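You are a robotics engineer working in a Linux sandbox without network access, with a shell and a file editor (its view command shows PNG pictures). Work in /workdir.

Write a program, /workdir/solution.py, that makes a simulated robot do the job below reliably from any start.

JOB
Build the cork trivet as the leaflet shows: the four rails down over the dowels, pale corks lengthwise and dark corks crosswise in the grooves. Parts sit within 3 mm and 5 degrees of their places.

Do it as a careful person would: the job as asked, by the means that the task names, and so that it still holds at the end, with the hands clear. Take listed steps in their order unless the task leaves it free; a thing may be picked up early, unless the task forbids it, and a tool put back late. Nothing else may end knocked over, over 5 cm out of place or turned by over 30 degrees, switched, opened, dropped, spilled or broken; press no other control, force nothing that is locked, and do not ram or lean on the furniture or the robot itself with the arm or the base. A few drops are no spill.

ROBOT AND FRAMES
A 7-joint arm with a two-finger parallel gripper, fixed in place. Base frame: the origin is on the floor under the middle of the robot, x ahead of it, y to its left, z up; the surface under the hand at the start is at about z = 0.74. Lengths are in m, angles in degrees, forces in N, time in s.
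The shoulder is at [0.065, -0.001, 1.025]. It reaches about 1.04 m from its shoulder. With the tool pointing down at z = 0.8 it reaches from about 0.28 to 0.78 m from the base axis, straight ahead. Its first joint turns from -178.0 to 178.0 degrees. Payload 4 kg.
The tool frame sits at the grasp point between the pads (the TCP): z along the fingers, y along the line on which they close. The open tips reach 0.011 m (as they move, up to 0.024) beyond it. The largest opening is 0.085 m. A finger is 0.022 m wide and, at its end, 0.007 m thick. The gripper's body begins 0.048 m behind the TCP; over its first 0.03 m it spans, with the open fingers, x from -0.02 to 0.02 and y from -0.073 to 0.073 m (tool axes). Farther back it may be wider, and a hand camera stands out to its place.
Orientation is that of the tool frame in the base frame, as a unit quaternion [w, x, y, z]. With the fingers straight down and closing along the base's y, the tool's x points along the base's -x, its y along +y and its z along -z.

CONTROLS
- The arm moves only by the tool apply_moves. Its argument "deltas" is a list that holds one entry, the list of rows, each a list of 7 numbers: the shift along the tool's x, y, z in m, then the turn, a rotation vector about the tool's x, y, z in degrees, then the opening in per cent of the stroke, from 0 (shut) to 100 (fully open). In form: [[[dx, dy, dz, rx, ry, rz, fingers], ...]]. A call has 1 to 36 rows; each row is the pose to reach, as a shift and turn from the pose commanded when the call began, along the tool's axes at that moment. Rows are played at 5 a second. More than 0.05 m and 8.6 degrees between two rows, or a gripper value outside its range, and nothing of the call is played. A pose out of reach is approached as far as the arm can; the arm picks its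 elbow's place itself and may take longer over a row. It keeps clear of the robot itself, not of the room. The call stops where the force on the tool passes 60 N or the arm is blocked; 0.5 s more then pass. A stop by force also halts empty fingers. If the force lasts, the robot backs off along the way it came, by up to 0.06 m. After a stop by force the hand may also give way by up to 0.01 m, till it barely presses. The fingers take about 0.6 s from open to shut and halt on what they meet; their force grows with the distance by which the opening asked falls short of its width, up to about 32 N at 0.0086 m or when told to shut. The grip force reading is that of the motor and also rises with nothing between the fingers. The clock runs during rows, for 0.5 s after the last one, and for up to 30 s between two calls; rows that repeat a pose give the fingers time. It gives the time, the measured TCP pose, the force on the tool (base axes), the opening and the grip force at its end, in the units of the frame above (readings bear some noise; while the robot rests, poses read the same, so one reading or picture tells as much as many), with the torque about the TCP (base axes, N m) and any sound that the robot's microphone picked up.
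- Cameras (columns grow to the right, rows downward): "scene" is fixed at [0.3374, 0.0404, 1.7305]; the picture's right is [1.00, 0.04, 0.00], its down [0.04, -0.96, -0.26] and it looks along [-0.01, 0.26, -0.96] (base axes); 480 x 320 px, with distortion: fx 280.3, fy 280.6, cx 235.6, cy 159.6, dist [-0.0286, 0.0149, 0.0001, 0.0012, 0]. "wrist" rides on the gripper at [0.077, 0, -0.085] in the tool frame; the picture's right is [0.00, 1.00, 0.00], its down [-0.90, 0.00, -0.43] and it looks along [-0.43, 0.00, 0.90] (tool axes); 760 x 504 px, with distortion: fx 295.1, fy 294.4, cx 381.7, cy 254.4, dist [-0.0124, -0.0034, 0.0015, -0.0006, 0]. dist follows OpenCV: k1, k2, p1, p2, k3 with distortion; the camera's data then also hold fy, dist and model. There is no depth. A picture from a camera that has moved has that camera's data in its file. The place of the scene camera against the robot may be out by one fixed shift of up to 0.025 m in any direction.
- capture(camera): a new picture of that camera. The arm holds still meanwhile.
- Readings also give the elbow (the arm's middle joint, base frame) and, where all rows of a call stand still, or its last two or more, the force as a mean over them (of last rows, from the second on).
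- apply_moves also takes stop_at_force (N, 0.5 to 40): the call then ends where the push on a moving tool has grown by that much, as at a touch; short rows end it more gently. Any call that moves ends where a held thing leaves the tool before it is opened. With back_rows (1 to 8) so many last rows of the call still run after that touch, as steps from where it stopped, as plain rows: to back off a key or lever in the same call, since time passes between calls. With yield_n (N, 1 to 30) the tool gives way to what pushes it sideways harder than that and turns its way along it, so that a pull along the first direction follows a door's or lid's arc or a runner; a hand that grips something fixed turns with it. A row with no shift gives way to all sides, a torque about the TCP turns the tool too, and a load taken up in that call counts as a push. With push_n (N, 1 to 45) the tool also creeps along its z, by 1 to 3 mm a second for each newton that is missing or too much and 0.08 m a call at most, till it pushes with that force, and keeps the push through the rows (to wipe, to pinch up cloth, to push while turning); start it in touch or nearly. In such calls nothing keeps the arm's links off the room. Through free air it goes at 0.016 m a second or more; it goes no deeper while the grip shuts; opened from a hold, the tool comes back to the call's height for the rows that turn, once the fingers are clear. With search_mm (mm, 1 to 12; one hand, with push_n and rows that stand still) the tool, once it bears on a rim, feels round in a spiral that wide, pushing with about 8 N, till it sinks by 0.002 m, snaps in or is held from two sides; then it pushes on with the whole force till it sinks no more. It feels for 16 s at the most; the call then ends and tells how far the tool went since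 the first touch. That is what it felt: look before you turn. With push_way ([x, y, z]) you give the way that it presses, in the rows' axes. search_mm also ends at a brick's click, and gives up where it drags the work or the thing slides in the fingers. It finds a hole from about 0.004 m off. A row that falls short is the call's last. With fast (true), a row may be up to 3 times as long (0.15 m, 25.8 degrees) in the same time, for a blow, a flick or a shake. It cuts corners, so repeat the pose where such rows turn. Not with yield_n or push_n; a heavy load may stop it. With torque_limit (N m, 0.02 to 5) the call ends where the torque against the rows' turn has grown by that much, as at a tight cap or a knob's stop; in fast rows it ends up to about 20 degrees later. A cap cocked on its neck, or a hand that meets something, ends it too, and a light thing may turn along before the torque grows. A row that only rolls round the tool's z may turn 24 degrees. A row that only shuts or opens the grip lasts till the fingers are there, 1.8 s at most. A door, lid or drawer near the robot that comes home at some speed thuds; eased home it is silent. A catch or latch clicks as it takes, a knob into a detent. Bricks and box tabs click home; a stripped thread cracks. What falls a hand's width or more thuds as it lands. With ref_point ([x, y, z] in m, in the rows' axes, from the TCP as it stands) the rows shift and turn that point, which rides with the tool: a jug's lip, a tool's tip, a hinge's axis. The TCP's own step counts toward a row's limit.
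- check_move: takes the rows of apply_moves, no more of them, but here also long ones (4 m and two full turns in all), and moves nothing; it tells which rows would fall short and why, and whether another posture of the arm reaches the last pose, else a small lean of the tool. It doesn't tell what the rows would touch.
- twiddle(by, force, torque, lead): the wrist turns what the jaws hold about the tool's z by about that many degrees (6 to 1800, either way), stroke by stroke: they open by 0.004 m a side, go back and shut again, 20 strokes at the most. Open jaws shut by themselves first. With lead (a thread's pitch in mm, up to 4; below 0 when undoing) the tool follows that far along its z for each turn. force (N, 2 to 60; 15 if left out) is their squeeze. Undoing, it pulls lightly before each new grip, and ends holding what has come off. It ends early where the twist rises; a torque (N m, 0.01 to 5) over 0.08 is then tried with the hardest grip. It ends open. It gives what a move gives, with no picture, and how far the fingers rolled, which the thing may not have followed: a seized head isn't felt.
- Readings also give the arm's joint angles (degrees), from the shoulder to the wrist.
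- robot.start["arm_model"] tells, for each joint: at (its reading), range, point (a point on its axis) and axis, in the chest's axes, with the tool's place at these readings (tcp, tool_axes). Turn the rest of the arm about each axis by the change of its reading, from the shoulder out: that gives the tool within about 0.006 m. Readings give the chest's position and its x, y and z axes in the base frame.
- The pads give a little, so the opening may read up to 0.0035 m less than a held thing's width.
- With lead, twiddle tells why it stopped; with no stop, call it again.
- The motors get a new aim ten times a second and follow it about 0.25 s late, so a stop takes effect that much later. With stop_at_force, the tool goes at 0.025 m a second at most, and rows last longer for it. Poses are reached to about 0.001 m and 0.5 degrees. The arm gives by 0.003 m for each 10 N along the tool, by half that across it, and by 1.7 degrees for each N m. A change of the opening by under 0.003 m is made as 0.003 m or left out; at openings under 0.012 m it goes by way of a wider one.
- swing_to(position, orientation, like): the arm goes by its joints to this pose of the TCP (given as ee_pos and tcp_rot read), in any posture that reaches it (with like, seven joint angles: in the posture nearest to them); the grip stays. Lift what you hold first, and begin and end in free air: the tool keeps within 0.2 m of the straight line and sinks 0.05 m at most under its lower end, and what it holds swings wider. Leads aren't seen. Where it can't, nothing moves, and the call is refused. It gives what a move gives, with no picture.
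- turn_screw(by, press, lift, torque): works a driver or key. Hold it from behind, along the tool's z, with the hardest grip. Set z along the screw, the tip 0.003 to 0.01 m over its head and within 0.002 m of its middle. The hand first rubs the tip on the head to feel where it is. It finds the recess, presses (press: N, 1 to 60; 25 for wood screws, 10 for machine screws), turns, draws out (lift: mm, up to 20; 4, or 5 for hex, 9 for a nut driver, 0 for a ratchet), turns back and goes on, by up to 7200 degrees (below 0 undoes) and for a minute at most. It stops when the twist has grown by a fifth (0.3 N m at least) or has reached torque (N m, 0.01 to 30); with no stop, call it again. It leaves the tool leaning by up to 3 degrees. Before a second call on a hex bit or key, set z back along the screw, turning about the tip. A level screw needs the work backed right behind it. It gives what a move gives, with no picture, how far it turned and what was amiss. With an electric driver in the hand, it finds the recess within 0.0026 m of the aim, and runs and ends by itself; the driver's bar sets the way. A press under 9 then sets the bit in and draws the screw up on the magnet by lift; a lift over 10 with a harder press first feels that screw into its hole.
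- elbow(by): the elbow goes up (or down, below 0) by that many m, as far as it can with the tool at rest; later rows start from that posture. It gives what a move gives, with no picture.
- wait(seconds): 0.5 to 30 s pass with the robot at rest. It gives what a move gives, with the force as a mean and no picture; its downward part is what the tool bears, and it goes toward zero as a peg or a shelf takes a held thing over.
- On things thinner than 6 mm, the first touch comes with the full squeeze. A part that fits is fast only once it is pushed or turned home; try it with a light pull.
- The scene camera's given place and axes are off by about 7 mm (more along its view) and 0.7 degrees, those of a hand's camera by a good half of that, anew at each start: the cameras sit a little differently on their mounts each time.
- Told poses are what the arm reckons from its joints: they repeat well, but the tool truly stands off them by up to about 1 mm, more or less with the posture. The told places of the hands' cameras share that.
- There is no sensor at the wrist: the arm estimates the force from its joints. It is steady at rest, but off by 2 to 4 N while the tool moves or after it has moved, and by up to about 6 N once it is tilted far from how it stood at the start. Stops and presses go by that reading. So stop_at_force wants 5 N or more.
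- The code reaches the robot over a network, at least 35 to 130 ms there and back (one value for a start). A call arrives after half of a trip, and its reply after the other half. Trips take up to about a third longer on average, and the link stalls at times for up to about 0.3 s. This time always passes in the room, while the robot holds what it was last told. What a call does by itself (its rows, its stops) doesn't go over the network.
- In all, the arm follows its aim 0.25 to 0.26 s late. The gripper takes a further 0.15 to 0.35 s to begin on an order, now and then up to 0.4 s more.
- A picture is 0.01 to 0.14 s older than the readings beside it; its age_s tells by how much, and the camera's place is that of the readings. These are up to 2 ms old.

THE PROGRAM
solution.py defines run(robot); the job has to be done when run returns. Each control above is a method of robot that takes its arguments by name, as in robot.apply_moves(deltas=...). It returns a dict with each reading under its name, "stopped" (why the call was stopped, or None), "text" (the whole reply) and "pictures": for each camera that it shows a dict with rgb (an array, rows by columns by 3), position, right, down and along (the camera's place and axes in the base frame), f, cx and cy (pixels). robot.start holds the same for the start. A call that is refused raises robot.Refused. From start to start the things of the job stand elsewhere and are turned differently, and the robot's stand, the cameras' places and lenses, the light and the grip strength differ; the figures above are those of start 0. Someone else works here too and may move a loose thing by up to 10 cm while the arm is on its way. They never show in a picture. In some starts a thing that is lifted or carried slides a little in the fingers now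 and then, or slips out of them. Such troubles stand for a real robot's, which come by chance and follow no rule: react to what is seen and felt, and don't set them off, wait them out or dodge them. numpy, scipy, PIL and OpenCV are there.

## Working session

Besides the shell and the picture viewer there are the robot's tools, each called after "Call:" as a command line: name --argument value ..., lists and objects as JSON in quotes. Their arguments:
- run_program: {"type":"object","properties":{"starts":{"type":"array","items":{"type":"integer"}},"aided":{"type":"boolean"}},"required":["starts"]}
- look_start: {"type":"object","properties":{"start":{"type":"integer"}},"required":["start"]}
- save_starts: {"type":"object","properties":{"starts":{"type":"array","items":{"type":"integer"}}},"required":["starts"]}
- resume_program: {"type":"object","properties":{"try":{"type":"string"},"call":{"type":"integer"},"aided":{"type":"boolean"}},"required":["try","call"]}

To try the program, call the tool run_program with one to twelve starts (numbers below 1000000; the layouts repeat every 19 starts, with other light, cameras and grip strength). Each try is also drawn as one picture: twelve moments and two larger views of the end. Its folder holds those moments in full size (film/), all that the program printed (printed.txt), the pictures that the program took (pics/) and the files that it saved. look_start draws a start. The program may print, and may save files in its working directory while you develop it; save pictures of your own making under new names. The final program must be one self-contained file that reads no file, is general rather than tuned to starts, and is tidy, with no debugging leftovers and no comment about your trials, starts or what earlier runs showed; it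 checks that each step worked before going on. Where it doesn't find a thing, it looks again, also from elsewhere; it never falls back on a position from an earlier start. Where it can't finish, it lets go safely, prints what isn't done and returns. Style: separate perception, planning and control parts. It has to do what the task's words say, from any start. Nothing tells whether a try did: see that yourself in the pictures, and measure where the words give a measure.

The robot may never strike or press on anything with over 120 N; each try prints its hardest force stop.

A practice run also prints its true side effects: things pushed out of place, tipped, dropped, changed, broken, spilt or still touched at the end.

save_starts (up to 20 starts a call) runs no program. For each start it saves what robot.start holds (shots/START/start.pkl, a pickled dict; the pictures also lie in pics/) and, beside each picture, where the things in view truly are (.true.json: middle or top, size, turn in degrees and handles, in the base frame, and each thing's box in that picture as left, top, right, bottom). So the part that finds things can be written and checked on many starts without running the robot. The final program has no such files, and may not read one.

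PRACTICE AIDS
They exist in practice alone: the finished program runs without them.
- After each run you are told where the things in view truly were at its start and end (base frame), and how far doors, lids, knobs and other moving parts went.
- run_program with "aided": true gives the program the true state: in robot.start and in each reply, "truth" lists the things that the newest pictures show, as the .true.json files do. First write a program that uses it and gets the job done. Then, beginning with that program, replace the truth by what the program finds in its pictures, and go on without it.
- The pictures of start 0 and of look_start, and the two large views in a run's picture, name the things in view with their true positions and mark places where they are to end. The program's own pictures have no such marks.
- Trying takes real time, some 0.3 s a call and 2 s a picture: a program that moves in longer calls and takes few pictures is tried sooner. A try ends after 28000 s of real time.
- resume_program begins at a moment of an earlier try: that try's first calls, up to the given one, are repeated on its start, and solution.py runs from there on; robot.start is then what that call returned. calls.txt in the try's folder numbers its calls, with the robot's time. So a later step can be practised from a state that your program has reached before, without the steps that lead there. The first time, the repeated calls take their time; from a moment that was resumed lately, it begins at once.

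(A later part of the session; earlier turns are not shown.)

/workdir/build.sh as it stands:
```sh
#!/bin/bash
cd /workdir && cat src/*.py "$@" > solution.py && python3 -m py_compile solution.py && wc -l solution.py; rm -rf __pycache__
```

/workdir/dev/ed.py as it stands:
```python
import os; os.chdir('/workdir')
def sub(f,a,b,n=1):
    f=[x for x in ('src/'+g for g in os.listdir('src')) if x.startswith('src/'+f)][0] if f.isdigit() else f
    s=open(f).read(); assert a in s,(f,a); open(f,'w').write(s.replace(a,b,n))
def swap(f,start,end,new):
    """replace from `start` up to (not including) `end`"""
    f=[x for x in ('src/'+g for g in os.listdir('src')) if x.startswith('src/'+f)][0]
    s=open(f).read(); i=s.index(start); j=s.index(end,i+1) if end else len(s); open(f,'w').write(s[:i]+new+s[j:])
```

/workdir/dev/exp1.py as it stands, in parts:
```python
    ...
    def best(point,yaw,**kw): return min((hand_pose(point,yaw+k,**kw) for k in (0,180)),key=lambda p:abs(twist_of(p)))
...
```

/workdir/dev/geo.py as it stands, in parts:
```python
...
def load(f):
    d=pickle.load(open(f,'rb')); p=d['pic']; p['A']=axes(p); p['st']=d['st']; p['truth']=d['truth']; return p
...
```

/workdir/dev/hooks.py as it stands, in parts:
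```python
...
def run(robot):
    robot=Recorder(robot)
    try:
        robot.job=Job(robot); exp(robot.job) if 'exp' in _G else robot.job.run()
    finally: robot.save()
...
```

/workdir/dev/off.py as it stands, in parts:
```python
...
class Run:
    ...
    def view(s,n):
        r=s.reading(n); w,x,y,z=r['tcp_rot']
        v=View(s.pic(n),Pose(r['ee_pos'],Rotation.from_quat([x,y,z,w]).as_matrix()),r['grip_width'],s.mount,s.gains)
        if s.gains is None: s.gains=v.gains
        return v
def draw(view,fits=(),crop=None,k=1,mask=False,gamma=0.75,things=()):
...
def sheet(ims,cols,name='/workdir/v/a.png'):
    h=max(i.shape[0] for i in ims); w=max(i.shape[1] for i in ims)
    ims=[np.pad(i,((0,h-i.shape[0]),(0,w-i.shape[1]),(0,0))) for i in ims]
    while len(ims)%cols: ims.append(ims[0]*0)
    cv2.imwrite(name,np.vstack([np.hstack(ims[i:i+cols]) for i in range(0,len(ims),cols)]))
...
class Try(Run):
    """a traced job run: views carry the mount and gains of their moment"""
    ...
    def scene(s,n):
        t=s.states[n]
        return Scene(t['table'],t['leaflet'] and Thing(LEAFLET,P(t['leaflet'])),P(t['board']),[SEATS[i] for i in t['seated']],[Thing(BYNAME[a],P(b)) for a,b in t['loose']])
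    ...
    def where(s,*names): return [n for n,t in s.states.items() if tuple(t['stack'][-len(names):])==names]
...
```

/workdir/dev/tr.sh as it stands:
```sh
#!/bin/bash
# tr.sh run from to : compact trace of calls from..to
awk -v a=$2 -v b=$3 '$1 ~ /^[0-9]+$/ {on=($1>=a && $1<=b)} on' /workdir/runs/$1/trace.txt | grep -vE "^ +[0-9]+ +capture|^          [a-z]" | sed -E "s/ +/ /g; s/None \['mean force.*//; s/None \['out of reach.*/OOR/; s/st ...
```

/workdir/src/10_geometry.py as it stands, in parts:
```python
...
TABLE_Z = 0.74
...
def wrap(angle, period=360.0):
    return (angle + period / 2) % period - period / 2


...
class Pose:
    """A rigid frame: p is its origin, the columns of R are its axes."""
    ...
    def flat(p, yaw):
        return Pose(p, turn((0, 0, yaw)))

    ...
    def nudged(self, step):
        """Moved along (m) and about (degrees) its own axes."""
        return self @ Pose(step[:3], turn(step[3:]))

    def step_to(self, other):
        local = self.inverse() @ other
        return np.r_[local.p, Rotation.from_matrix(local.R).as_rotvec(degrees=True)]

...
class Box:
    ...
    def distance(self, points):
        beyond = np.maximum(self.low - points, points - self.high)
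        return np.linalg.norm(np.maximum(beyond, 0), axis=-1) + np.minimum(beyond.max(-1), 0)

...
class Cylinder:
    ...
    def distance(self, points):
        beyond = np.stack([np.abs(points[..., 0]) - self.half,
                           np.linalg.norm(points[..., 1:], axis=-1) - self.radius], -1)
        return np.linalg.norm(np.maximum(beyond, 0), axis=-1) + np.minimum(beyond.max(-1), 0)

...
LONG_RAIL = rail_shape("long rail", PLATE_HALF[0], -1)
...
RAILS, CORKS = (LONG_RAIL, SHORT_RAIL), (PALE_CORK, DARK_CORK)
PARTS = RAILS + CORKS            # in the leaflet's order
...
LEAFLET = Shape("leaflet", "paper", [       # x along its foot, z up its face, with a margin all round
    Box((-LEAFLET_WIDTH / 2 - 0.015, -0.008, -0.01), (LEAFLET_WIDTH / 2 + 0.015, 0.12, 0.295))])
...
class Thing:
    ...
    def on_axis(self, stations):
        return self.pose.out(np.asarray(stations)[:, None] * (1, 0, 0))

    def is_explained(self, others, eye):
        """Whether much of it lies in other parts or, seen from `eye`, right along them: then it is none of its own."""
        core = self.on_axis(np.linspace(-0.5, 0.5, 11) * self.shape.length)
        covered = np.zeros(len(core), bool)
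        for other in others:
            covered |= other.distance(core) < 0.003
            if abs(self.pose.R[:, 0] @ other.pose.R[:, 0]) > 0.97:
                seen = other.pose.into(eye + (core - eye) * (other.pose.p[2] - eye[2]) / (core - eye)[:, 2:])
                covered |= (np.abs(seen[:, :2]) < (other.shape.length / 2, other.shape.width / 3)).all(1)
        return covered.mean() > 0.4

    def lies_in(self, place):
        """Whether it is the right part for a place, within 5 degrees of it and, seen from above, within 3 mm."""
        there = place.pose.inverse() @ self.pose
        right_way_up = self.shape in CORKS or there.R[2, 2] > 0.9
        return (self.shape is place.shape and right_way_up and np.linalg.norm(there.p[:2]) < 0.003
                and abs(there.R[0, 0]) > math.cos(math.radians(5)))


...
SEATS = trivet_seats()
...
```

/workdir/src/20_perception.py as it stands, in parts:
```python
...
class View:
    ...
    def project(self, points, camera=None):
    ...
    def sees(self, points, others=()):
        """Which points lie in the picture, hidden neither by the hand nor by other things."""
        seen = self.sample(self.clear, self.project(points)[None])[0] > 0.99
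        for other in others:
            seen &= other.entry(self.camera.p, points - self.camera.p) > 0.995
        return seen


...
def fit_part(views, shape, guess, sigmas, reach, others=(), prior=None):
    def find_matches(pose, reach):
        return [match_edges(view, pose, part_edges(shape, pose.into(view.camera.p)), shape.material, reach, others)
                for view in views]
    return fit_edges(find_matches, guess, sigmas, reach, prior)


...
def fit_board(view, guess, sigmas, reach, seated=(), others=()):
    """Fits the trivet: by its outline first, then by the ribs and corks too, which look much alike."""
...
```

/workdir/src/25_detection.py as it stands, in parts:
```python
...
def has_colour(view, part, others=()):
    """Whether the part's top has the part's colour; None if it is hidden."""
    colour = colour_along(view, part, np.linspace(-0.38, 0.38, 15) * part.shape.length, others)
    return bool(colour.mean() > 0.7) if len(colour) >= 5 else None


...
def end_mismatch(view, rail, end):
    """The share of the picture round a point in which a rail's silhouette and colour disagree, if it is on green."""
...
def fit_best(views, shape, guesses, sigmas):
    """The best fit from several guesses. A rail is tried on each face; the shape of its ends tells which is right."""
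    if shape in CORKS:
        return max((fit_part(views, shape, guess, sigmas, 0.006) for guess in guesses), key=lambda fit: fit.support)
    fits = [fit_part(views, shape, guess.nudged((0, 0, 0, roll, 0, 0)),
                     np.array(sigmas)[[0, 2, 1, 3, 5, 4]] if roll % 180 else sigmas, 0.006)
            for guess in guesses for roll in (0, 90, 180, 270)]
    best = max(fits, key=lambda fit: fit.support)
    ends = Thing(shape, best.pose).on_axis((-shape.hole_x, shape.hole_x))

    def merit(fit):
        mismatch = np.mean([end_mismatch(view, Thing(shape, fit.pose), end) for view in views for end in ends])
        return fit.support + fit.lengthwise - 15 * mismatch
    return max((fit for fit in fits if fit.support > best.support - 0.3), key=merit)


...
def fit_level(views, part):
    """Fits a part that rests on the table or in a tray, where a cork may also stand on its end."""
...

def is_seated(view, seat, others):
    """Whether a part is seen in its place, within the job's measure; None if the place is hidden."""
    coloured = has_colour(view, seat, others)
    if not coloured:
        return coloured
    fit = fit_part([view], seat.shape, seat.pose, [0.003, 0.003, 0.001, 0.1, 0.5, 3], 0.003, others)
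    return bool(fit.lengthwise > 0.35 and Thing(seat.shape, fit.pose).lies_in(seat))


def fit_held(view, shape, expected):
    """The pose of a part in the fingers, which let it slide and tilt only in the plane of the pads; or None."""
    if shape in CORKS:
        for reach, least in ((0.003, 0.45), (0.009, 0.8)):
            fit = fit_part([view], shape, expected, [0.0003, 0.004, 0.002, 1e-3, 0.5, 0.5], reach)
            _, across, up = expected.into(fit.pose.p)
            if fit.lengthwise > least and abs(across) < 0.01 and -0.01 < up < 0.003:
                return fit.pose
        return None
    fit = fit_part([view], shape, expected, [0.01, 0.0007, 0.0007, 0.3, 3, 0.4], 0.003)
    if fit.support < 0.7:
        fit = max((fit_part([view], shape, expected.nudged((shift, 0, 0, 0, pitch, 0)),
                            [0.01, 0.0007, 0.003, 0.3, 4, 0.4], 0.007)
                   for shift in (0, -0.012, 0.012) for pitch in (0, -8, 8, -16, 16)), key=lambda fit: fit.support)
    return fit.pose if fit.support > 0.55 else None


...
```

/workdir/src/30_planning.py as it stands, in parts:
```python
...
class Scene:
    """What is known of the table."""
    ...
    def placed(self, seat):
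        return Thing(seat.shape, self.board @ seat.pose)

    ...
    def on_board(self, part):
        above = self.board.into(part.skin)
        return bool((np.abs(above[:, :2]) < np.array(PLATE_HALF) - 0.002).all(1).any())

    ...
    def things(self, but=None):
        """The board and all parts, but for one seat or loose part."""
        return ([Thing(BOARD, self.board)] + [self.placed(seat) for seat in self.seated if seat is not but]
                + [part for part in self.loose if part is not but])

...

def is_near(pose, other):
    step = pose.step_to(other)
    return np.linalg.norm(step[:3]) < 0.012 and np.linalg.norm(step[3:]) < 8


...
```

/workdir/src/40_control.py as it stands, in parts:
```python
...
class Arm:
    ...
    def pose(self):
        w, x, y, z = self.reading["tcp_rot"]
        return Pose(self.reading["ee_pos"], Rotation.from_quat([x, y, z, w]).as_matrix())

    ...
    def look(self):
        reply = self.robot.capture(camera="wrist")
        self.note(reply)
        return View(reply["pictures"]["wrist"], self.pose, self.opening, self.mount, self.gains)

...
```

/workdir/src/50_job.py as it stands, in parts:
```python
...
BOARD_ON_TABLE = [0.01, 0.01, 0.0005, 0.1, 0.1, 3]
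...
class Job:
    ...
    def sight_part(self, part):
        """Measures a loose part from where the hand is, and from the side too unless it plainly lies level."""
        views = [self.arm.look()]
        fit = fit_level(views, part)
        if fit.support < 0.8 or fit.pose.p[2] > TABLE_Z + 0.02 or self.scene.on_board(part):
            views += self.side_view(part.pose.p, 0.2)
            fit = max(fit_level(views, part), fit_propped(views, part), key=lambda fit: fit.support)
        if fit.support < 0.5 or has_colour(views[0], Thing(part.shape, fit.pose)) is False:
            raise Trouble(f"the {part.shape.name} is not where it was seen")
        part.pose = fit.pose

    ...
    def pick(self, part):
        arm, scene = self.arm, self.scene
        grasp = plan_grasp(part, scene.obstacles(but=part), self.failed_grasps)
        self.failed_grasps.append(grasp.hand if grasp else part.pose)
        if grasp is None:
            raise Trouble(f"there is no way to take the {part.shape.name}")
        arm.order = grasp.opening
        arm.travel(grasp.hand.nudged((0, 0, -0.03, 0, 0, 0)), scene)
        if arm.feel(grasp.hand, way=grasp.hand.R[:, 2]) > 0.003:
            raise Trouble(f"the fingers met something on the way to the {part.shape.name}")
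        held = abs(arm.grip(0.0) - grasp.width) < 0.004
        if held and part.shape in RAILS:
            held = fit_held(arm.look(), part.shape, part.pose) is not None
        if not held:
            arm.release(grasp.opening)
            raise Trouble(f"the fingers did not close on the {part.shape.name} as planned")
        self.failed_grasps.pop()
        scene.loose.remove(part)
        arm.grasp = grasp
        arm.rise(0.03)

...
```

View /workdir/v/a.png

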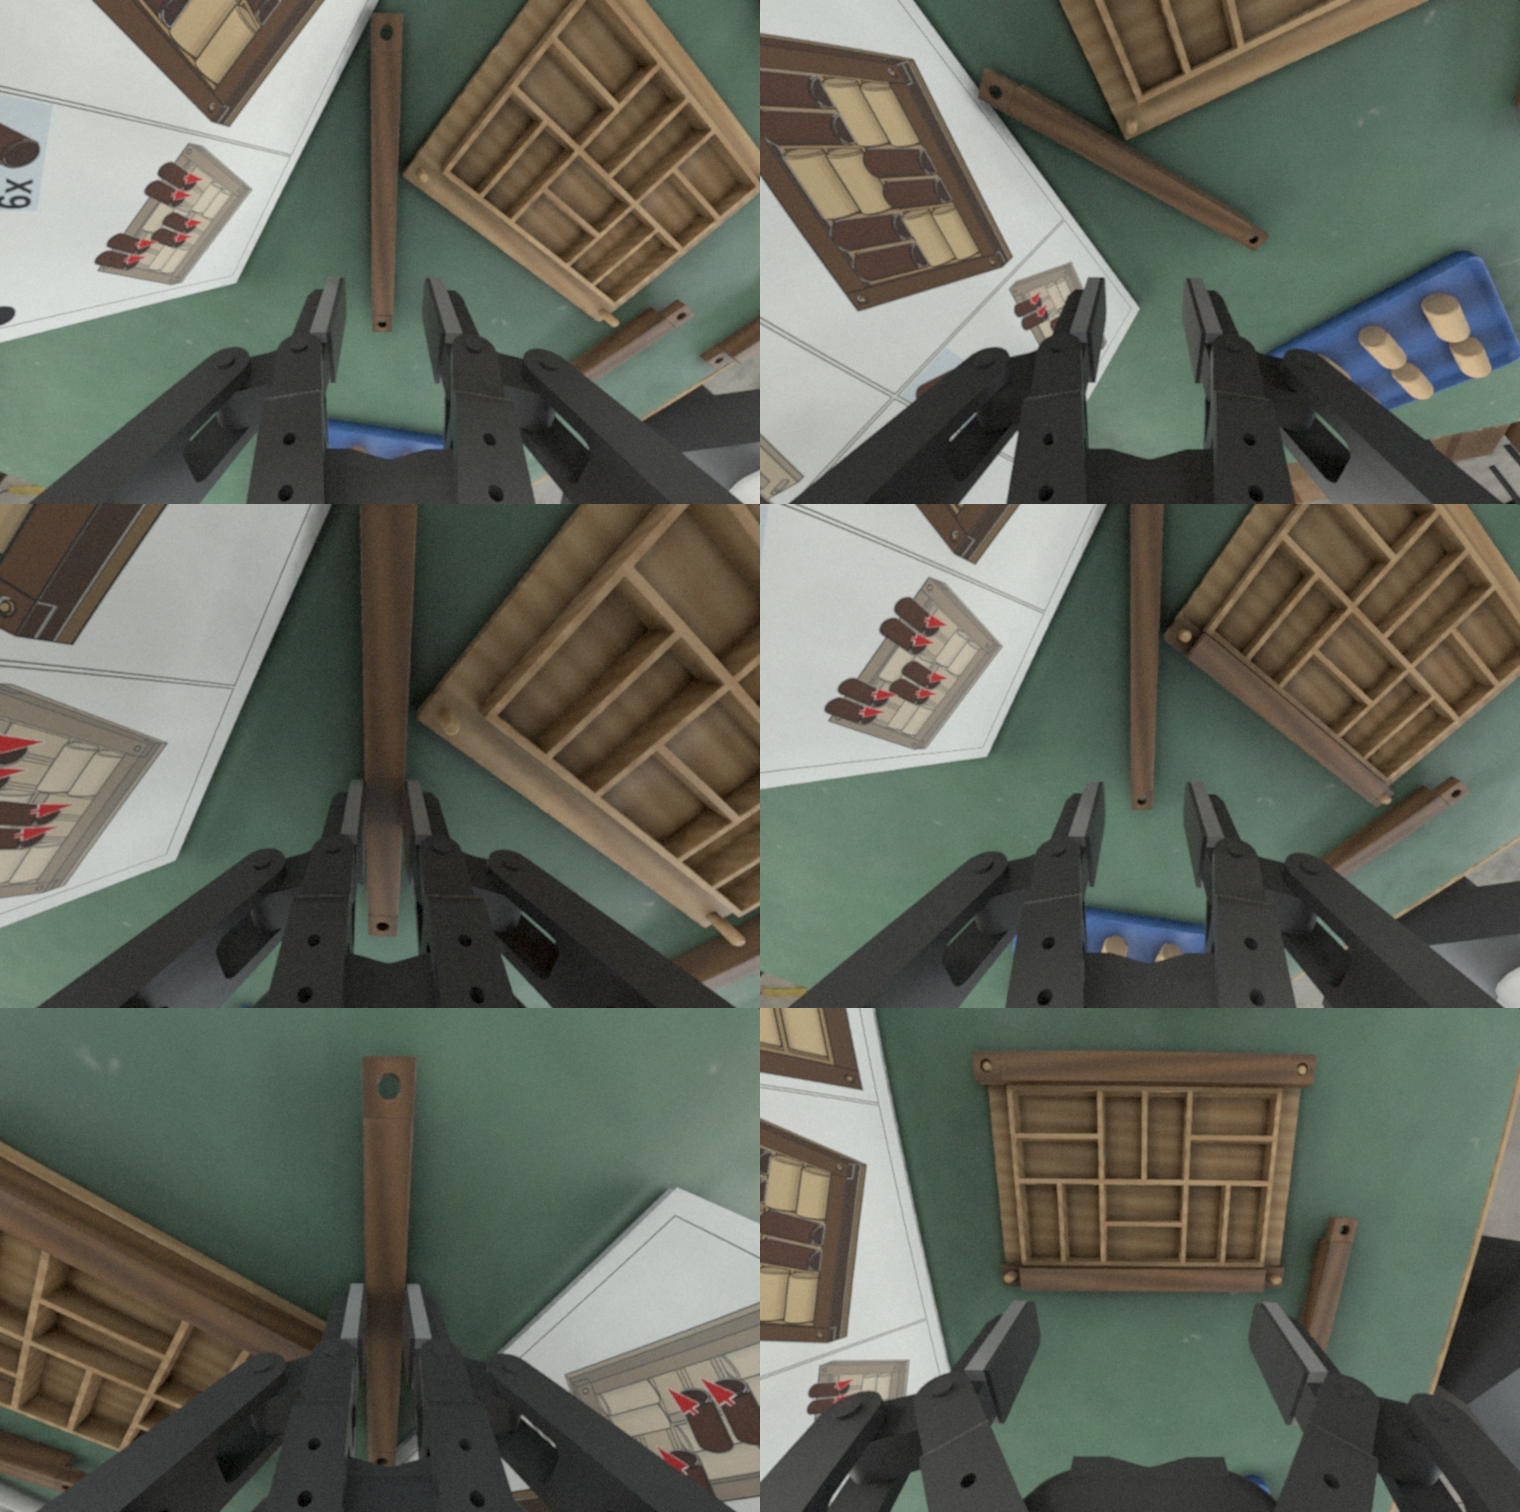

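```bash
cd /workdir && cat > dev/t21.py <<'E'
exec(open('/workdir/dev/off.py').read())
for d in sorted(glob.glob('/workdir/runs/0[12]*')):
    if not os.path.exists(d+'/states.pkl'): continue
    try: R=Try(d)
    except Exception as e: continue
    out=[]
    for n in R.where('inspect','view_board'):
        sc=R.scene(n)
        if not 1<=len(sc.seated)<=2 or n not in R.files: continue
        v=R.view(n)
        f=fit_board(v,sc.board,BOARD_ON_TABLE,0.003,sc.seated)
        if f.support<.55: continue
        sc.board=Pose.flat((*f.pose.p[:2],TABLE_Z),f.pose.yaw)
        for seat in sc.seated:
            p=sc.placed(seat); others=sc.things(but=seat)
            fs=[fit_part([v],p.shape,p.pose.nudged((0,0,0,roll,0,0)),[0.003,0.003,0.001,0.1,0.5,3],0.003,others) for roll in(0,180)]
            ends=p.on_axis((-p.shape.hole_x,p.shape.hole_x))
            m=[np.mean([end_mismatch(v,Thing(p.shape,f.pose),e) for e in ends]) for f in fs]
            print(os.path.basename(d),n,'far ' if v.project(p.pose.p)[1]<170 else 'near','up %.2f/%.2f  down %.2f/%.2f'%(fs[0].lengthwise,fs[0].crosswise,fs[1].lengthwise,fs[1].crosswise),'d %+.2f'%(fs[0].support-fs[1].support),np.round(m,3))
E
python dev/t21.py 2>&1 | tail -90
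```

```text
020_start11 80 near up 0.82/0.61  down 0.73/0.06 d +0.50 [0.134 0.26 ]
020_start11 115 far  up 0.86/0.66  down 0.67/0.06 d +0.56 [0.097 0.249]
020_start11 115 near up 0.85/0.61  down 0.66/0.08 d +0.48 [0.137 0.259]
020_start18 58 far  up 0.89/0.71  down 0.70/0.08 d +0.56 [0.122 0.26 ]
020_start18 77 far  up 0.89/0.63  down 0.67/0.16 d +0.43 [0.111 0.251]
020_start18 77 near up 0.85/0.55  down 0.73/0.03 d +0.54 [0.159 0.283]
020_start7 60 far  up 0.83/0.68  down 0.74/0.08 d +0.51 [0.104 0.242]
020_start7 92 far  up 0.86/0.68  down 0.74/0.08 d +0.52 [0.101 0.239]
020_start7 92 near up 0.86/0.55  down 0.73/0.08 d +0.44 [0.153 0.276]
021_start27 64 far  up 0.80/0.45  down 0.64/0.06 d +0.41 [0.102 0.256]
021_start27 100 far  up 0.82/0.58  down 0.66/0.06 d +0.50 [0.095 0.264]
021_start27 144 near up 0.85/0.61  down 0.67/0.06 d +0.52 [0.157 0.284]
021_start27 169 near up 0.83/0.50  down 0.66/0.06 d +0.45 [0.154 0.283]
021_start27 205 far  up 0.77/0.55  down 0.67/0.06 d +0.46 [0.107 0.26 ]
021_start27 205 near up 0.86/0.58  down 0.66/0.06 d +0.52 [0.154 0.285]
021_start29 60 far  up 0.79/0.63  down 0.69/0.03 d +0.57 [0.086 0.241]
021_start29 81 far  up 0.79/0.74  down 0.63/0.06 d +0.58 [0.091 0.244]
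021_start29 81 near up 0.89/0.63  down 0.70/0.06 d +0.55 [0.149 0.271]
021_start31 57 far  up 0.82/0.68  down 0.66/0.03 d +0.61 [0.098 0.255]
021_start31 77 far  up 0.88/0.76  down 0.70/0.03 d +0.68 [0.099 0.255]
021_start31 77 near up 0.86/0.63  down 0.73/0.06 d +0.54 [0.133 0.257]
021_start33 55 far  up 0.95/0.74  down 0.74/0.06 d +0.64 [0.101 0.25 ]
021_start33 75 far  up 0.89/0.74  down 0.67/0.03 d +0.68 [0.102 0.245]
021_start33 75 near up 0.91/0.71  down 0.70/0.03 d +0.66 [0.156 0.278]
021_start34 56 far  up 0.88/0.66  down 0.70/0.06 d +0.56 [0.101 0.257]
021_start34 75 far  up 0.89/0.61  down 0.70/0.08 d +0.50 [0.101 0.241]
021_start34 75 near up 0.88/0.71  down 0.73/0.11 d +0.51 [0.137 0.262]
021_start9 70 near up 0.86/0.61  down 0.73/0.06 d +0.52 [0.135 0.276]
021_start9 92 near up 0.86/0.58  down 0.67/0.06 d +0.51 [0.141 0.28 ]
021_start9 92 far  up 0.88/0.66  down 0.69/0.06 d +0.57 [0.076 0.243]
022_start18 61 far  up 0.91/0.66  down 0.69/0.08 d +0.54 [0.103 0.248]
022_start18 86 far  up 0.88/0.68  down 0.77/0.06 d +0.57 [0.115 0.249]
022_start18 108 far  up 0.91/0.68  down 0.70/0.06 d +0.59 [0.11  0.255]
022_start18 108 near up 0.89/0.66  down 0.77/0.11 d +0.48 [0.157 0.278]
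022_start9 94 far  up 0.86/0.76  down 0.70/0.14 d +0.51 [0.076 0.239]
022_start9 114 far  up 0.92/0.74  down 0.63/0.03 d +0.69 [0.062 0.244]
022_start9 114 near up 0.83/0.61  down 0.73/0.11 d +0.43 [0.138 0.263]
023_start23 99 near up 0.80/0.58  down 0.70/0.06 d +0.48 [0.146 0.258]
023_start23 127 near up 0.73/0.73  down 0.72/0.06 d +0.53 [0.076 0.134]
023_start23 160 near up 0.77/0.61  down 0.70/0.14 d +0.38 [0.14  0.259]
023_start23 160 far  up 0.82/0.61  down 0.66/0.11 d +0.43 [0.108 0.245]
023_start23 187 near up 0.77/0.71  down 0.73/0.08 d +0.49 [0.138 0.259]
023_start23 187 far  up 0.76/0.61  down 0.63/0.08 d +0.45 [0.115 0.248]
023_start23 215 near up 0.85/0.55  down 0.70/0.08 d +0.44 [0.139 0.258]
023_start23 215 far  up 0.77/0.66  down 0.63/0.05 d +0.53 [0.111 0.253]
023_start23 271 near up 0.82/0.74  down 0.70/0.08 d +0.53 [0.139 0.263]
023_start23 271 far  up 0.82/0.47  down 0.69/0.08 d +0.38 [0.051 0.13 ]
023_start24 139 near up 0.88/0.63  down 0.70/0.03 d +0.61 [0.139 0.253]
023_start24 166 far  up 0.86/0.63  down 0.69/0.03 d +0.60 [0.095 0.249]
023_start24 190 near up 0.85/0.66  down 0.69/0.08 d +0.51 [0.141 0.258]
023_start24 190 far  up 0.91/0.63  down 0.70/0.08 d +0.52 [0.096 0.242]
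023_start35 137 far  up 0.82/0.53  down 0.71/0.06 d +0.46 [0.102 0.242]
023_start35 155 far  up 0.83/0.55  down 0.69/0.06 d +0.48 [0.09  0.241]
023_start35 195 far  up 0.83/0.68  down 0.70/0.03 d +0.62 [0.101 0.242]
023_start35 214 far  up 0.83/0.63  down 0.73/0.06 d +0.52 [0.089 0.246]
023_start35 259 far  up 0.85/0.63  down 0.70/0.06 d +0.53 [0.098 0.24 ]
023_start35 278 far  up 0.86/0.66  down 0.70/0.06 d +0.56 [0.088 0.247]
023_start35 319 far  up 0.86/0.68  down 0.73/0.06 d +0.57 [0.103 0.246]
023_start35 338 far  up 0.83/0.58  down 0.76/0.08 d +0.44 [0.091 0.242]
023_start35 357 far  up 0.85/0.63  down 0.67/0.06 d +0.54 [0.1   0.247]
023_start35 384 far  up 0.83/0.66  down 0.70/0.06 d +0.54 [0.093 0.241]
023_start35 403 far  up 0.85/0.61  down 0.69/0.03 d +0.58 [0.091 0.246]
023_start35 444 far  up 0.88/0.58  down 0.71/0.06 d +0.51 [0.101 0.24 ]
024_start26 112 far  up 0.86/0.71  down 0.71/0.08 d +0.54 [0.103 0.252]
024_start26 138 far  up 0.85/0.66  down 0.69/0.08 d +0.51 [0.106 0.25 ]
024_start26 172 far  up 0.85/0.68  down 0.67/0.11 d +0.49 [0.103 0.247]
024_start26 172 near up 0.77/0.71  down 0.71/0.06 d +0.54 [0.14  0.254]
024_start26 201 far  up 0.82/0.68  down 0.70/0.14 d +0.44 [0.101 0.253]
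024_start26 201 near up 0.80/0.63  down 0.73/0.03 d +0.57 [0.144 0.252]
024_start32 59 far  up 0.82/0.66  down 0.67/0.00 d +0.73 [0.093 0.244]
024_start32 123 far  up 0.85/0.74  down 0.67/0.06 d +0.60 [0.103 0.247]
024_start32 123 near up 0.89/0.58  down 0.71/0.06 d +0.52 [0.14 0.26]
024_start32 162 far  up 0.74/0.66  down 0.63/0.06 d +0.51 [0.1   0.242]
024_start32 162 near up 0.85/0.66  down 0.71/0.05 d +0.55 [0.141 0.265]
024_start35 100 far  up 0.79/0.63  down 0.67/0.03 d +0.57 [0.084 0.235]
024_start35 119 far  up 0.82/0.58  down 0.64/0.06 d +0.50 [0.09  0.231]
024_start35 119 near up 0.83/0.58  down 0.69/0.03 d +0.56 [0.146 0.267]
024_start36 115 near up 0.82/0.53  down 0.71/0.17 d +0.31 [0.083 0.148]
024_start36 135 near up 0.85/0.61  down 0.70/0.08 d +0.48 [0.159 0.282]
024_start36 135 far  up 0.65/0.05  down 0.97/0.86 d -0.73 [0. 0.]
024_start36 163 near up 0.80/0.53  down 0.70/0.06 d +0.45 [0.161 0.28 ]
024_start36 163 far  up 0.65/0.05  down 0.94/0.86 d -0.72 [0. 0.]
024_start36 225 near up 0.76/0.32  down 0.76/0.39 d -0.05 [0.074 0.127]
024_start36 225 far  up 0.68/0.00  down 0.80/0.42 d -0.58 [0. 0.]
024_start36 369 near up 0.85/0.61  down 0.69/0.06 d +0.52 [0.155 0.284]
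024_start36 369 far  up 0.64/0.11  down 0.96/0.86 d -0.65 [0. 0.]
024_start36 424 near up 0.83/0.53  down 0.66/0.06 d +0.47 [0.158 0.283]
024_start36 424 far  up 0.65/0.05  down 0.96/0.83 d -0.71 [0. 0.]
024_start36 477 near up 0.76/0.32  down 0.79/0.31 d -0.00 [0.078 0.133]
024_start36 477 far  up 0.65/0.08  down 0.80/0.53 d -0.42 [0. 0.]
```

```bash
cd /workdir && cat > /tmp/e.py <<'E'
exec(open('/workdir/dev/ed.py').read())
swap('25','def is_seated(','def fit_held(','''def is_seated(view, seat, others):
    """Whether a part is seen in its place, within the job's measure; None if the place is hidden."""
    def fit_rolled(roll):
        return fit_part([view], seat.shape, seat.pose.nudged((0, 0, 0, roll, 0, 0)),
                        [0.003, 0.003, 0.001, 0.1, 0.5, 3], 0.003, others)

    coloured = has_colour(view, seat, others)
    if not coloured:
        return coloured
    fit = fit_rolled(0)
    tabs_bare = seat.shape is LONG_RAIL and all(
        other.distance(seat.holes()).min() > 0.004 for other in others if other.shape in RAILS)
    if tabs_bare and fit_rolled(180).support > fit.support + 0.25:
        return False
    return bool(fit.lengthwise > 0.35 and Thing(seat.shape, fit.pose).lies_in(seat))


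''')
sub('10','''    def is_explained(self''','''    def holes(self):
        """The points on a rail's axis at its two holes."""
        return self.on_axis((-self.shape.hole_x, self.shape.hole_x))

    def is_explained(self''')
sub('25','''    ends = Thing(shape, best.pose).on_axis((-shape.hole_x, shape.hole_x))
''','''    ends = Thing(shape, best.pose).holes()
''')
sub('50','''        """Measures a loose part from where the hand is, and from the side too unless it plainly lies level."""
        views = [self.arm.look()]
        fit = fit_level(views, part)
        if fit.support < 0.8 or fit.pose.p[2] > TABLE_Z + 0.02 or self.scene.on_board(part):
''','''        """Measures a loose part from where the hand is, and from the side too unless it plainly lies as was thought."""
        views = [self.arm.look()]
        fit = fit_level(views, part)
        plain = fit.support > 0.8 and fit.pose.p[2] < TABLE_Z + 0.02 and not self.scene.on_board(part)
        if part.shape in RAILS:
            plain = plain and views[0].sees(part.holes()).all() and fit.pose.R[:, 2] @ part.pose.R[:, 2] > 0.9
        if not plain:
''')
sub('50','''        if held and part.shape in RAILS:
''','''        if held and grasp.final and part.shape in RAILS:
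''')
E
python /tmp/e.py; dev/tr.sh 024_start35 262 282
```

```text
 263 mv 9 t=503 [0.2904,-0.5127,1.1017] j [-85,42,-39,42,14,102,87] g 0.0848 F [-0.8,-1.1,1.1]
 265 mv 9 t=507 [0.0017,-0.562,1.1015] j [-113,42,-34,40,10,102,90] g 0.0848 F [-0.1,-0.3,0.7]
 266 > find_furniture
 266 > plan_of
 266 find_leaflet leaflet [0.628,0.48,0.74] -44 up[0.0,-0.34,0.94] 
 266 > plan_of
 266 > plan_of
 266 find_parts 
 266 > plan_of
 266 > inspect
 266 > view_board
 267 mv 36 t=525 [0.4864,0.3526,0.8773] j [36,40,-16,85,26,55,-90] g 0.0848 F [-1.0,-2.0,1.9]
 268 mv 3 t=526 [0.4211,0.4042,0.8614] j [43,41,-19,86,29,55,-94] g 0.0848 F [-0.5,-0.2,1.6]
 269 fit_board 0.99/0.93 [0.8,1.42,-0.73,-0.04,0.03,-1.5] 
 269 > fetch
 269 choose_part pale cork [0.3847,0.4594,0.7578] 110 up[0.0,-0.0,1.0] 
 269 > settle
 269 plan_grasp ([0.3847,0.4594,0.7807],'lean',[0.0,0.0,-0.0],'tw -35',0.064,True,0.0) 
 270 mv 7 t=528 [0.3845,0.4589,0.861] j [37,48,-33,76,27,63,-54] g 0.064 F [-1.2,-0.2,0.3]
 270 > sight_part
 271 fit_level 1.00/0.76 pale cork [0.3853,0.4588,0.7587] 118 up[0.0,-0.0,1.0] 
 271 > settle
 271 > pick
 271 plan_grasp ([0.3853,0.4588,0.7816],'lean',[0.0,0.0,-0.0],'tw -27',0.054,True,0.0) 
 272 mv 3 t=530 [0.3857,0.4585,0.8116] j [37,53,-34,78,31,59,-49] g 0.054 F [-1.5,-2.0,0.9]
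 273 mv 8 t=532 [0.3851,0.4588,0.782] j [38,55,-32,79,33,55,-50] g 0.054 F [-0.4,-1.1,0.6]
 273 feel left 0.0004 
 274 mv 1 t=533 [0.3852,0.4606,0.7883] j [38,54,-33,79,32,56,-50] g 0.008 F [-0.6,1.4,1.9] TOUCH1
 274 !! pick a move was not completed: TOUCH1
 274 !! fetch a move was not completed: TOUCH1
 275 mv 3 t=534 [0.3857,0.4593,0.8175] j [38,52,-33,78,31,59,-49] g 0.0 F [-1.2,-1.0,0.7] None ['stops so far: 1,the hardest at 60 N']
 275 > take_stock
 275 > sweep
 276 mv 25 t=540 [0.0691,0.4054,1.1023] j [35,40,-92,79,31,95,66] g 0.0852 F [-0.3,-1.7,-0.8] None ['stops so far: 1,the hardest at 60 N']
 278 mv 7 t=542 [0.2709,0.3449,1.1005] j [5,42,-93,79,32,96,65] g 0.0852 F [-1.1,-0.9,1.2] None ['stops so far: 1,the hardest at 60 N']
 280 mv 7 t=545 [0.4135,0.1936,1.1009] j [-25,42,-94,79,32,96,65] g 0.0852 F [-1.2,-0.5,0.7] None ['stops so far: 1,the hardest at 60 N']
 282 mv 7 t=547 [0.4641,-0.0096,1.1017] j [-54,43,-95,79,33,97,64] g 0.0852 F [0.3,-1.4,1.5] None ['stops so far: 1,the hardest at 60 N']
```

```bash
cd /workdir && cat > dev/t20.py <<'E'
exec(open('/workdir/dev/off.py').read())
R=Try('024_start35')
ims=[]
for n in [c for c in R.caps if 262<=c<=273][-2:]+[c for c in R.where('sight_part') if c>274][:2]:
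    v=R.view(n); print(n); ims.append(draw(v,things=R.scene(n).loose))
sheet(ims,2)
for n in range(270,277): print(R.log[n][0],R.log[n][2]['text'][:900] if n==274 else '')
E
python dev/t20.py
```

```text
269
271
294
310
apply_moves 
capture 
apply_moves 
apply_moves 
apply_moves t: 533.2
ee_pos: [0.3852, 0.4606, 0.7883]
tcp_rot: [0.002, 0.971, 0.239, 0.002]
ft_force: [-0.6, 1.4, 1.9]
mean force: [-0.25, -1.65, 3.56]
ft_torque: [-0.01, -0.08, 0.01]
grip_width: 0.008
grip_force: 0.7
joint angles: [37.9, 54.5, -32.6, 79.0, 32.5, 55.8, -50.1]
elbow: [0.333, 0.204, 1.2719]
joints allow a turn about the tool's z of: [190.0, -240.0]
chest position: [0.0004, -0.0001, 1.0247]
chest axes: [[1.0, 0.0, -0.0003], [0.0, 1.0, 0.0], [0.0003, 0.0, 1.0]]
stops so far: 1, the hardest at 60 N
stopped in row 1: the force on the tool passed its limit at 60 N (the readings are from after the stop); the commanded pose is now the measured one
apply_moves 
apply_moves 
```

View /workdir/v/a.png

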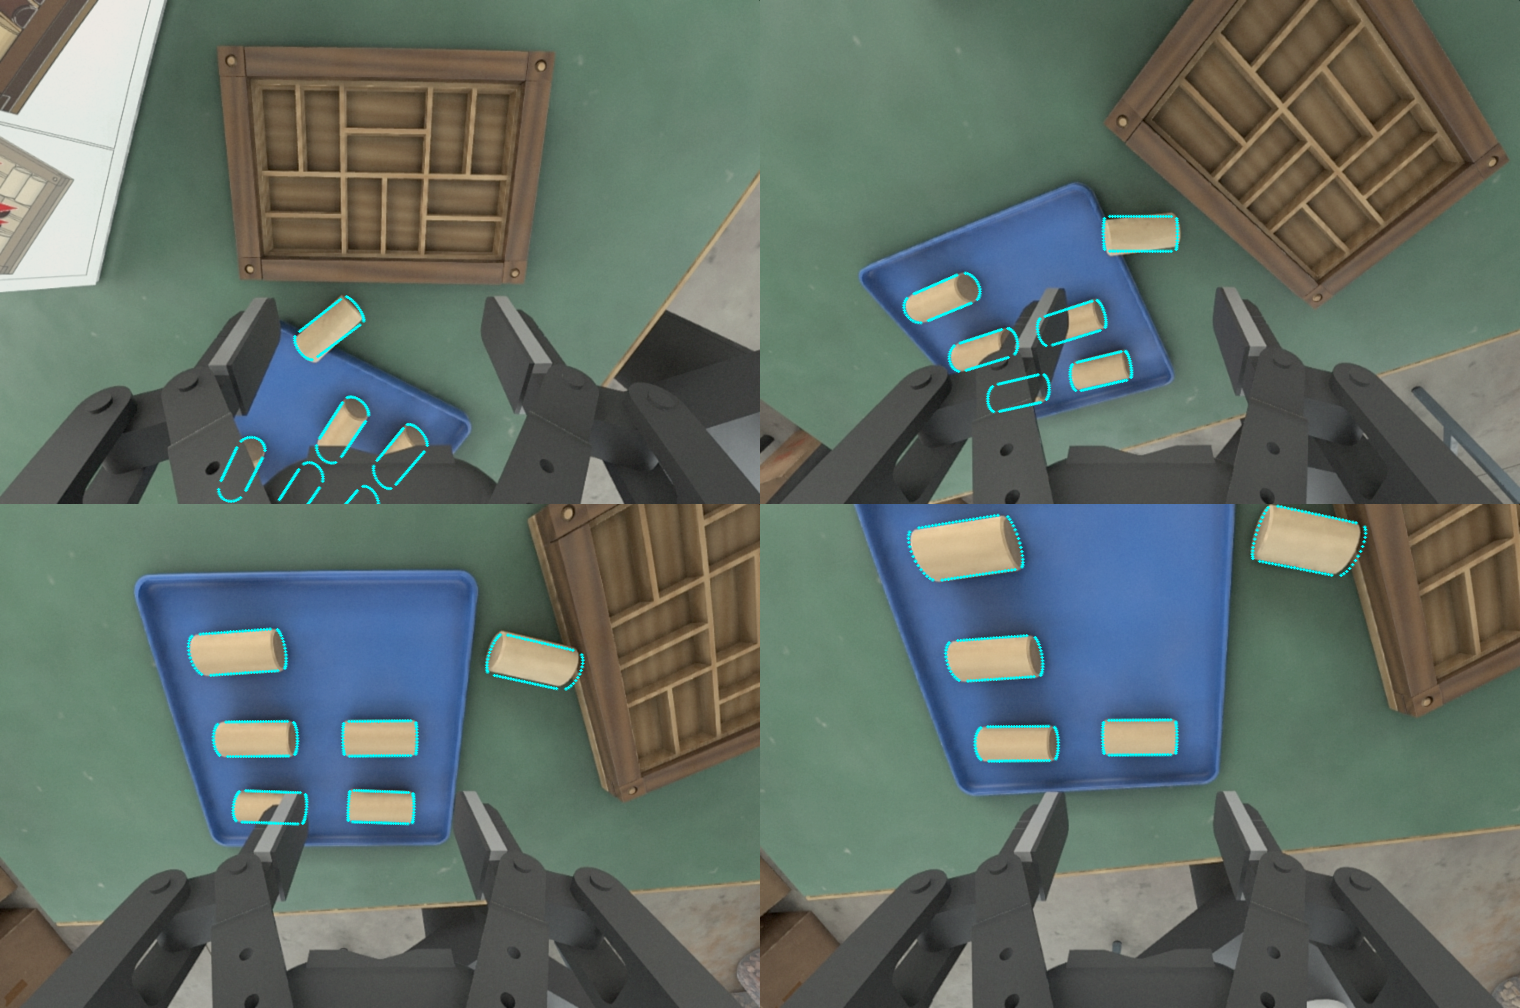

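```bash
cd /workdir && cat > dev/t22.py <<'E'
exec(open('/workdir/dev/off.py').read())
rows=[]
for d in sorted(glob.glob('/workdir/runs/02*')):
    R=Try(d)
    for n in R.where('sight_part'):
        if n not in R.files: continue
        v=R.view(n); sc=R.scene(n); part=min(sc.loose,key=lambda p:np.linalg.norm((p.pose.p-v.tool.p)[:2]))
        if part.shape in RAILS or sc.on_board(part): continue
        f=fit_level([v],part)
        if f.support<.8: continue
        g=fit_part([v],part.shape,f.pose,[0.01]*3+[1e-3,15,10],0.003)
        slope=math.degrees(math.asin(g.pose.R[2,0]))
        rows.append((os.path.basename(d),n,part.shape.name,f.lengthwise,f.crosswise,(f.pose.p[2]-.74)*1e3,g.support,slope,wrap(f.pose.yaw-part.pose.yaw,180),np.linalg.norm(f.pose.p-part.pose.p)*1e3))
A=np.array([r[3:] for r in rows]); print(len(A)); 
for q in (1,5,50,95,99): print(q,np.percentile(A,q,axis=0))
for r in rows:
    if abs(r[7])>4 or abs(r[8])>4 or r[5]>17.8: print(r[:3],np.round(r[3:],2))
E
python dev/t22.py
```

```text
188
1 [ 1.     0.875 12.412  0.938 -3.964 -0.561  0.35 ]
5 [ 1.     0.958 13.505  0.959 -3.079 -0.309  0.511]
50 [ 1.     1.    15.699  1.    -0.253  0.026  1.548]
95 [ 1.     1.    17.516  1.     2.899  0.418  3.467]
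99 [ 1.     1.    18.441  1.     4.55   0.651  3.795]
('020_start18', 245, 'dark cork') [ 1.    1.   15.97  1.    4.55 -0.24  3.79]
('021_start27', 284, 'pale cork') [ 1.    0.96 17.8   0.96 -4.08  0.15  2.45]
('021_start27', 300, 'pale cork') [ 1.    1.   18.82  1.   -3.96 -0.55  2.94]
('021_start27', 317, 'pale cork') [ 1.    1.   18.4   0.96 -1.09 -0.63  2.73]
('023_start23', 427, 'pale cork') [ 1.    0.88 17.89  0.96  4.55  0.2   2.07]
('024_start35', 271, 'pale cork') [ 1.    0.76 18.68  0.96  8.99  7.7   1.22]
```

```bash
cd /workdir && cat > /tmp/e.py <<'E'
exec(open('/workdir/dev/ed.py').read())
sub('50','''        plain = fit.support > 0.8 and fit.pose.p[2] < TABLE_Z + 0.02 and not self.scene.on_board(part)
        if part.shape in RAILS:
            plain = plain and views[0].sees(part.holes()).all() and fit.pose.R[:, 2] @ part.pose.R[:, 2] > 0.9
        if not plain:
''','''        in_full = views[0].sees(part.holes()).all() if part.shape in RAILS else fit.support > 0.9
        as_thought = fit.support > 0.8 and is_near(fit.pose, part.pose, 3) and fit.pose.p[2] < TABLE_Z + 0.02
        if not (in_full and as_thought) or self.scene.on_board(part):
''')
sub('30','''def is_near(pose, other):
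    step = pose.step_to(other)
    return np.linalg.norm(step[:3]) < 0.012 and np.linalg.norm(step[3:]) < 8''','''def is_near(pose, other, angle=8):
    step = pose.step_to(other)
    return np.linalg.norm(step[:3]) < 0.012 and np.linalg.norm(step[3:]) < angle''')
E
python /tmp/e.py; ./build.sh dev/hooks.py; sed -n 130,140p runs/024_start36/calls.txt
```

```text
1820 solution.py
130 253.5 s apply_moves
131 254.9 s apply_moves
132 257.4 s apply_moves
133 258.5 s apply_moves
134 262.5 s apply_moves
135 262.6 s capture
136 267.0 s apply_moves
137 267.1 s capture
138 268.4 s apply_moves
139 270.7 s apply_moves
140 271.9 s apply_moves
```

Call:
resume_program --try "024_start36" --call 135 --aided true

```text
start 36: the program ran to its end; ended at 2065 s after 945 calls; force stops 0; side effects: none; picture: runs/025_start36/film.png
truly, at the start (base frame, m): trivet board middle [0.5, 0.296, 0.752], turned 46.0 degrees; pale trivet cork middle [0.119, 0.487, 0.756], turned 65.0 degrees; pale trivet cork middle [0.14, 0.54, 0.756], turned 68.0 degrees; pale trivet cork middle [0.161, 0.593, 0.756], turned 71.0 degrees; pale trivet cork middle [0.198, 0.455, 0.756], turned 65.0 degrees; pale trivet cork middle [0.219, 0.508, 0.756], turned 68.0 degrees; pale trivet cork middle [0.24, 0.561, 0.756], turned 71.0 degrees; dark trivet cork middle [0.595, 0.075, 0.756], turned 119.0 degrees; dark trivet cork middle [0.625, 0.026, 0.756], turned 122.0 degrees; dark trivet cork middle [0.655, -0.022, 0.756], turned 125.0 degrees; dark trivet cork middle [0.667, 0.12, 0.756], turned 119.0 degrees; dark trivet cork middle [0.697, 0.071, 0.756], turned 122.0 degrees; dark trivet cork middle [0.727, 0.023, 0.756], turned 125.0 degrees; long frame rail middle [0.311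, 0.226, 0.748], turned -46.0 degrees; long frame rail middle [0.38, 0.089, 0.748], turned -46.0 degrees; short frame rail middle [0.335, 0.264, 0.748], turned -47.0 degrees
truly, at the end (base frame, m): trivet board middle [0.499, 0.296, 0.752], turned 46.0 degrees; pale trivet cork middle [0.198, 0.455, 0.756], turned 65.0 degrees; pale trivet cork middle [0.219, 0.508, 0.756], turned 68.0 degrees; pale trivet cork middle [0.24, 0.561, 0.756], turned 71.0 degrees; dark trivet cork middle [0.595, 0.075, 0.756], turned 119.0 degrees; dark trivet cork middle [0.625, 0.026, 0.756], turned 122.0 degrees; dark trivet cork middle [0.655, -0.022, 0.756], turned 125.0 degrees; dark trivet cork middle [0.667, 0.12, 0.756], turned 119.0 degrees; dark trivet cork middle [0.697, 0.071, 0.756], turned 122.0 degrees; dark trivet cork middle [0.727, 0.023, 0.756], turned 125.0 degrees; long frame rail middle [0.547, 0.25, 0.756], turned -134.0 degrees; long frame rail middle [0.452, 0.342, 0.756], turned 46.0 degrees; short frame rail middle [0.335, 0.264, 0.748], turned -47.0 degrees; short frame rail middle [0.556, 0.162, 0.748], turned 52.0 degrees; leaflet middle [0.677, 0.49, 0.873], turned -41.0 degrees; blue seconds tray middle [0.179, 0.524, 0.746], turned -22.0 degrees
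Trouble: the board was not seen well enough to calibrate the camera.
Trouble: the board was not seen well enough to calibrate the camera.
Trouble: the board was not seen well enough to calibrate the camera.
Trouble: the board was not seen well enough to calibrate the camera.
Trouble: the board was not seen well enough to calibrate the camera.
Trouble: the board was not seen well enough to calibrate the camera.
Trouble: the board was not seen well enough to calibrate the camera.
Trouble: the board was not seen well enough to calibrate the camera.
Trouble: the board was not seen well enough to calibrate the camera.
Trouble: the board was not seen well enough to calibrate the camera.
Trouble: the board was not seen well enough to calibrate the camera.
Trouble: the board was not seen well enough to calibrate the camera.
Trouble: the board was not seen well enough to calibrate the camera.
Trouble: the board was not seen well enough to calibrate the camera.
Trouble: the board was not seen well enough to calibrate the camera.
Trouble: the board was not seen well enough to calibrate the camera.
Trouble: the board was not seen well enough to calibrate the camera.
Trouble: the board was not seen well enough to calibrate the camera.
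Trouble: the board was not seen well enough to calibrate the camera.
Trouble: the board was not seen well enough to calibrate the camera.
Trouble: the board was not seen well enough to calibrate the camera.
Trouble: the board was not seen well enough to calibrate the camera.
Trouble: the board was not seen well enough to calibrate the camera.
Trouble: the board was not seen well enough to calibrate the camera.
Trouble: the board was not seen well enough to calibrate the camera.
Trouble: the board was not seen well enough to calibrate the camera.
Trouble: the board was not seen well enough to calibrate the camera.
Trouble: the board was not seen well enough to calibrate the camera.
Trouble: the board was not seen well enough to calibrate the camera.
Trouble: the board was not seen well enough to calibrate the camera.
Not done: 2 x long rail, 2 x short rail, 6 x pale cork, 6 x dark cork.
```

```bash
cd /workdir && cat > dev/mkresume.py <<'E'
"""mkresume.py RUN CALL [extra python run before job.run()] : writes dev/exp_resume.py that restores the job's state"""
import sys,pickle,base64
st=pickle.load(open('/workdir/runs/%s/states.pkl'%sys.argv[1],'rb'))[int(sys.argv[2])]
open('/workdir/dev/exp_resume.py','w').write('''

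def exp(job):
    import base64
    t=_pk.loads(base64.b64decode(%r)); P=lambda x: Pose(*x); N={s.name:s for s in PARTS}
    job.arm.mount,job.arm.gains,job.calibrated=P(t['mount']),t['gains'],True
    job.scene=Scene(t['table'],Thing(LEAFLET,P(t['leaflet'])),P(t['board']),[SEATS[i] for i in t['seated']],[Thing(N[a],P(b)) for a,b in t['loose']])
    %s
    job.run()
'''%(base64.b64encode(pickle.dumps(st)),sys.argv[3] if len(sys.argv)>3 else 'pass'))
E
python dev/mkresume.py 024_start36 135 && ./build.sh dev/hooks.py dev/exp_resume.py; grep -E "find_board" runs/025_start36/trace.txt | head -6
```

```text
1829 solution.py
  20    find_board 0.57/0.46 [-2.58, 14.99, 8.56, 0.58, -0.1, 179.84] (1.99s)
  22    find_board 0.30/0.91 [8.26, -9.7, -0.88, 0.19, 0.26, -0.22] (1.61s)
  25    find_board 0.81/0.77 [8.52, -8.13, -0.28, 1.97, -0.15, -0.14] (1.58s)
  27    find_board 0.77/0.90 [-5.79, -2.77, -5.11, -1.29, 1.15, 0.4] (0.23s)
  30    find_board 0.30/0.89 [3.65, 5.15, 0.12, -0.32, 0.25, 0.09] (0.23s)
  33    find_board 0.54/0.69 [3.6, -1.68, -1.36, 2.0, 0.14, -0.08] (0.23s)
```

Call:
resume_program --try "024_start36" --call 135 --aided true

```text
start 36: the program ran to its end; ended at 1089 s after 425 calls; force stops 0; side effects: none; picture: runs/026_start36/film.png
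truly, at the start (base frame, m): trivet board middle [0.5, 0.296, 0.752], turned 46.0 degrees; pale trivet cork middle [0.119, 0.487, 0.756], turned 65.0 degrees; pale trivet cork middle [0.14, 0.54, 0.756], turned 68.0 degrees; pale trivet cork middle [0.161, 0.593, 0.756], turned 71.0 degrees; pale trivet cork middle [0.198, 0.455, 0.756], turned 65.0 degrees; pale trivet cork middle [0.219, 0.508, 0.756], turned 68.0 degrees; pale trivet cork middle [0.24, 0.561, 0.756], turned 71.0 degrees; dark trivet cork middle [0.595, 0.075, 0.756], turned 119.0 degrees; dark trivet cork middle [0.625, 0.026, 0.756], turned 122.0 degrees; dark trivet cork middle [0.655, -0.022, 0.756], turned 125.0 degrees; dark trivet cork middle [0.667, 0.12, 0.756], turned 119.0 degrees; dark trivet cork middle [0.697, 0.071, 0.756], turned 122.0 degrees; dark trivet cork middle [0.727, 0.023, 0.756], turned 125.0 degrees; long frame rail middle [0.311, 0.226, 0.748], turned -46.0 degrees; long frame rail middle [0.38, 0.089, 0.748], turned -46.0 degrees; short frame rail middle [0.335, 0.264, 0.748], turned -47.0 degrees
truly, at the end (base frame, m): trivet board middle [0.49, 0.319, 0.752], turned 48.0 degrees; pale trivet cork middle [0.484, 0.251, 0.76], turned -42.0 degrees; pale trivet cork middle [0.48, 0.329, 0.76], turned -42.0 degrees; pale trivet cork middle [0.463, 0.269, 0.76], turned -42.0 degrees; pale trivet cork middle [0.537, 0.351, 0.76], turned -42.0 degrees; pale trivet cork middle [0.558, 0.333, 0.76], turned -42.0 degrees; pale trivet cork middle [0.459, 0.348, 0.76], turned -42.0 degrees; dark trivet cork middle [0.516, 0.389, 0.76], turned -132.0 degrees; dark trivet cork middle [0.442, 0.306, 0.76], turned -132.0 degrees; dark trivet cork middle [0.52, 0.31,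 0.76], turned 48.0 degrees; dark trivet cork middle [0.497, 0.369, 0.76], turned -132.0 degrees; dark trivet cork middle [0.423, 0.286, 0.76], turned -132.0 degrees; dark trivet cork middle [0.502, 0.29, 0.76], turned 48.0 degrees; long frame rail middle [0.539, 0.275, 0.756], turned -132.0 degrees; long frame rail middle [0.441, 0.363, 0.756], turned 48.0 degrees; short frame rail middle [0.553, 0.389, 0.756], turned 138.0 degrees
Trouble: a long rail is not seen in its place.
Trouble: the long rail slipped out of the fingers.
Trouble: the pale cork is not where it was seen.
Trouble: no pale cork is in sight.
Trouble: no pale cork is in sight.
The trivet is built.
```

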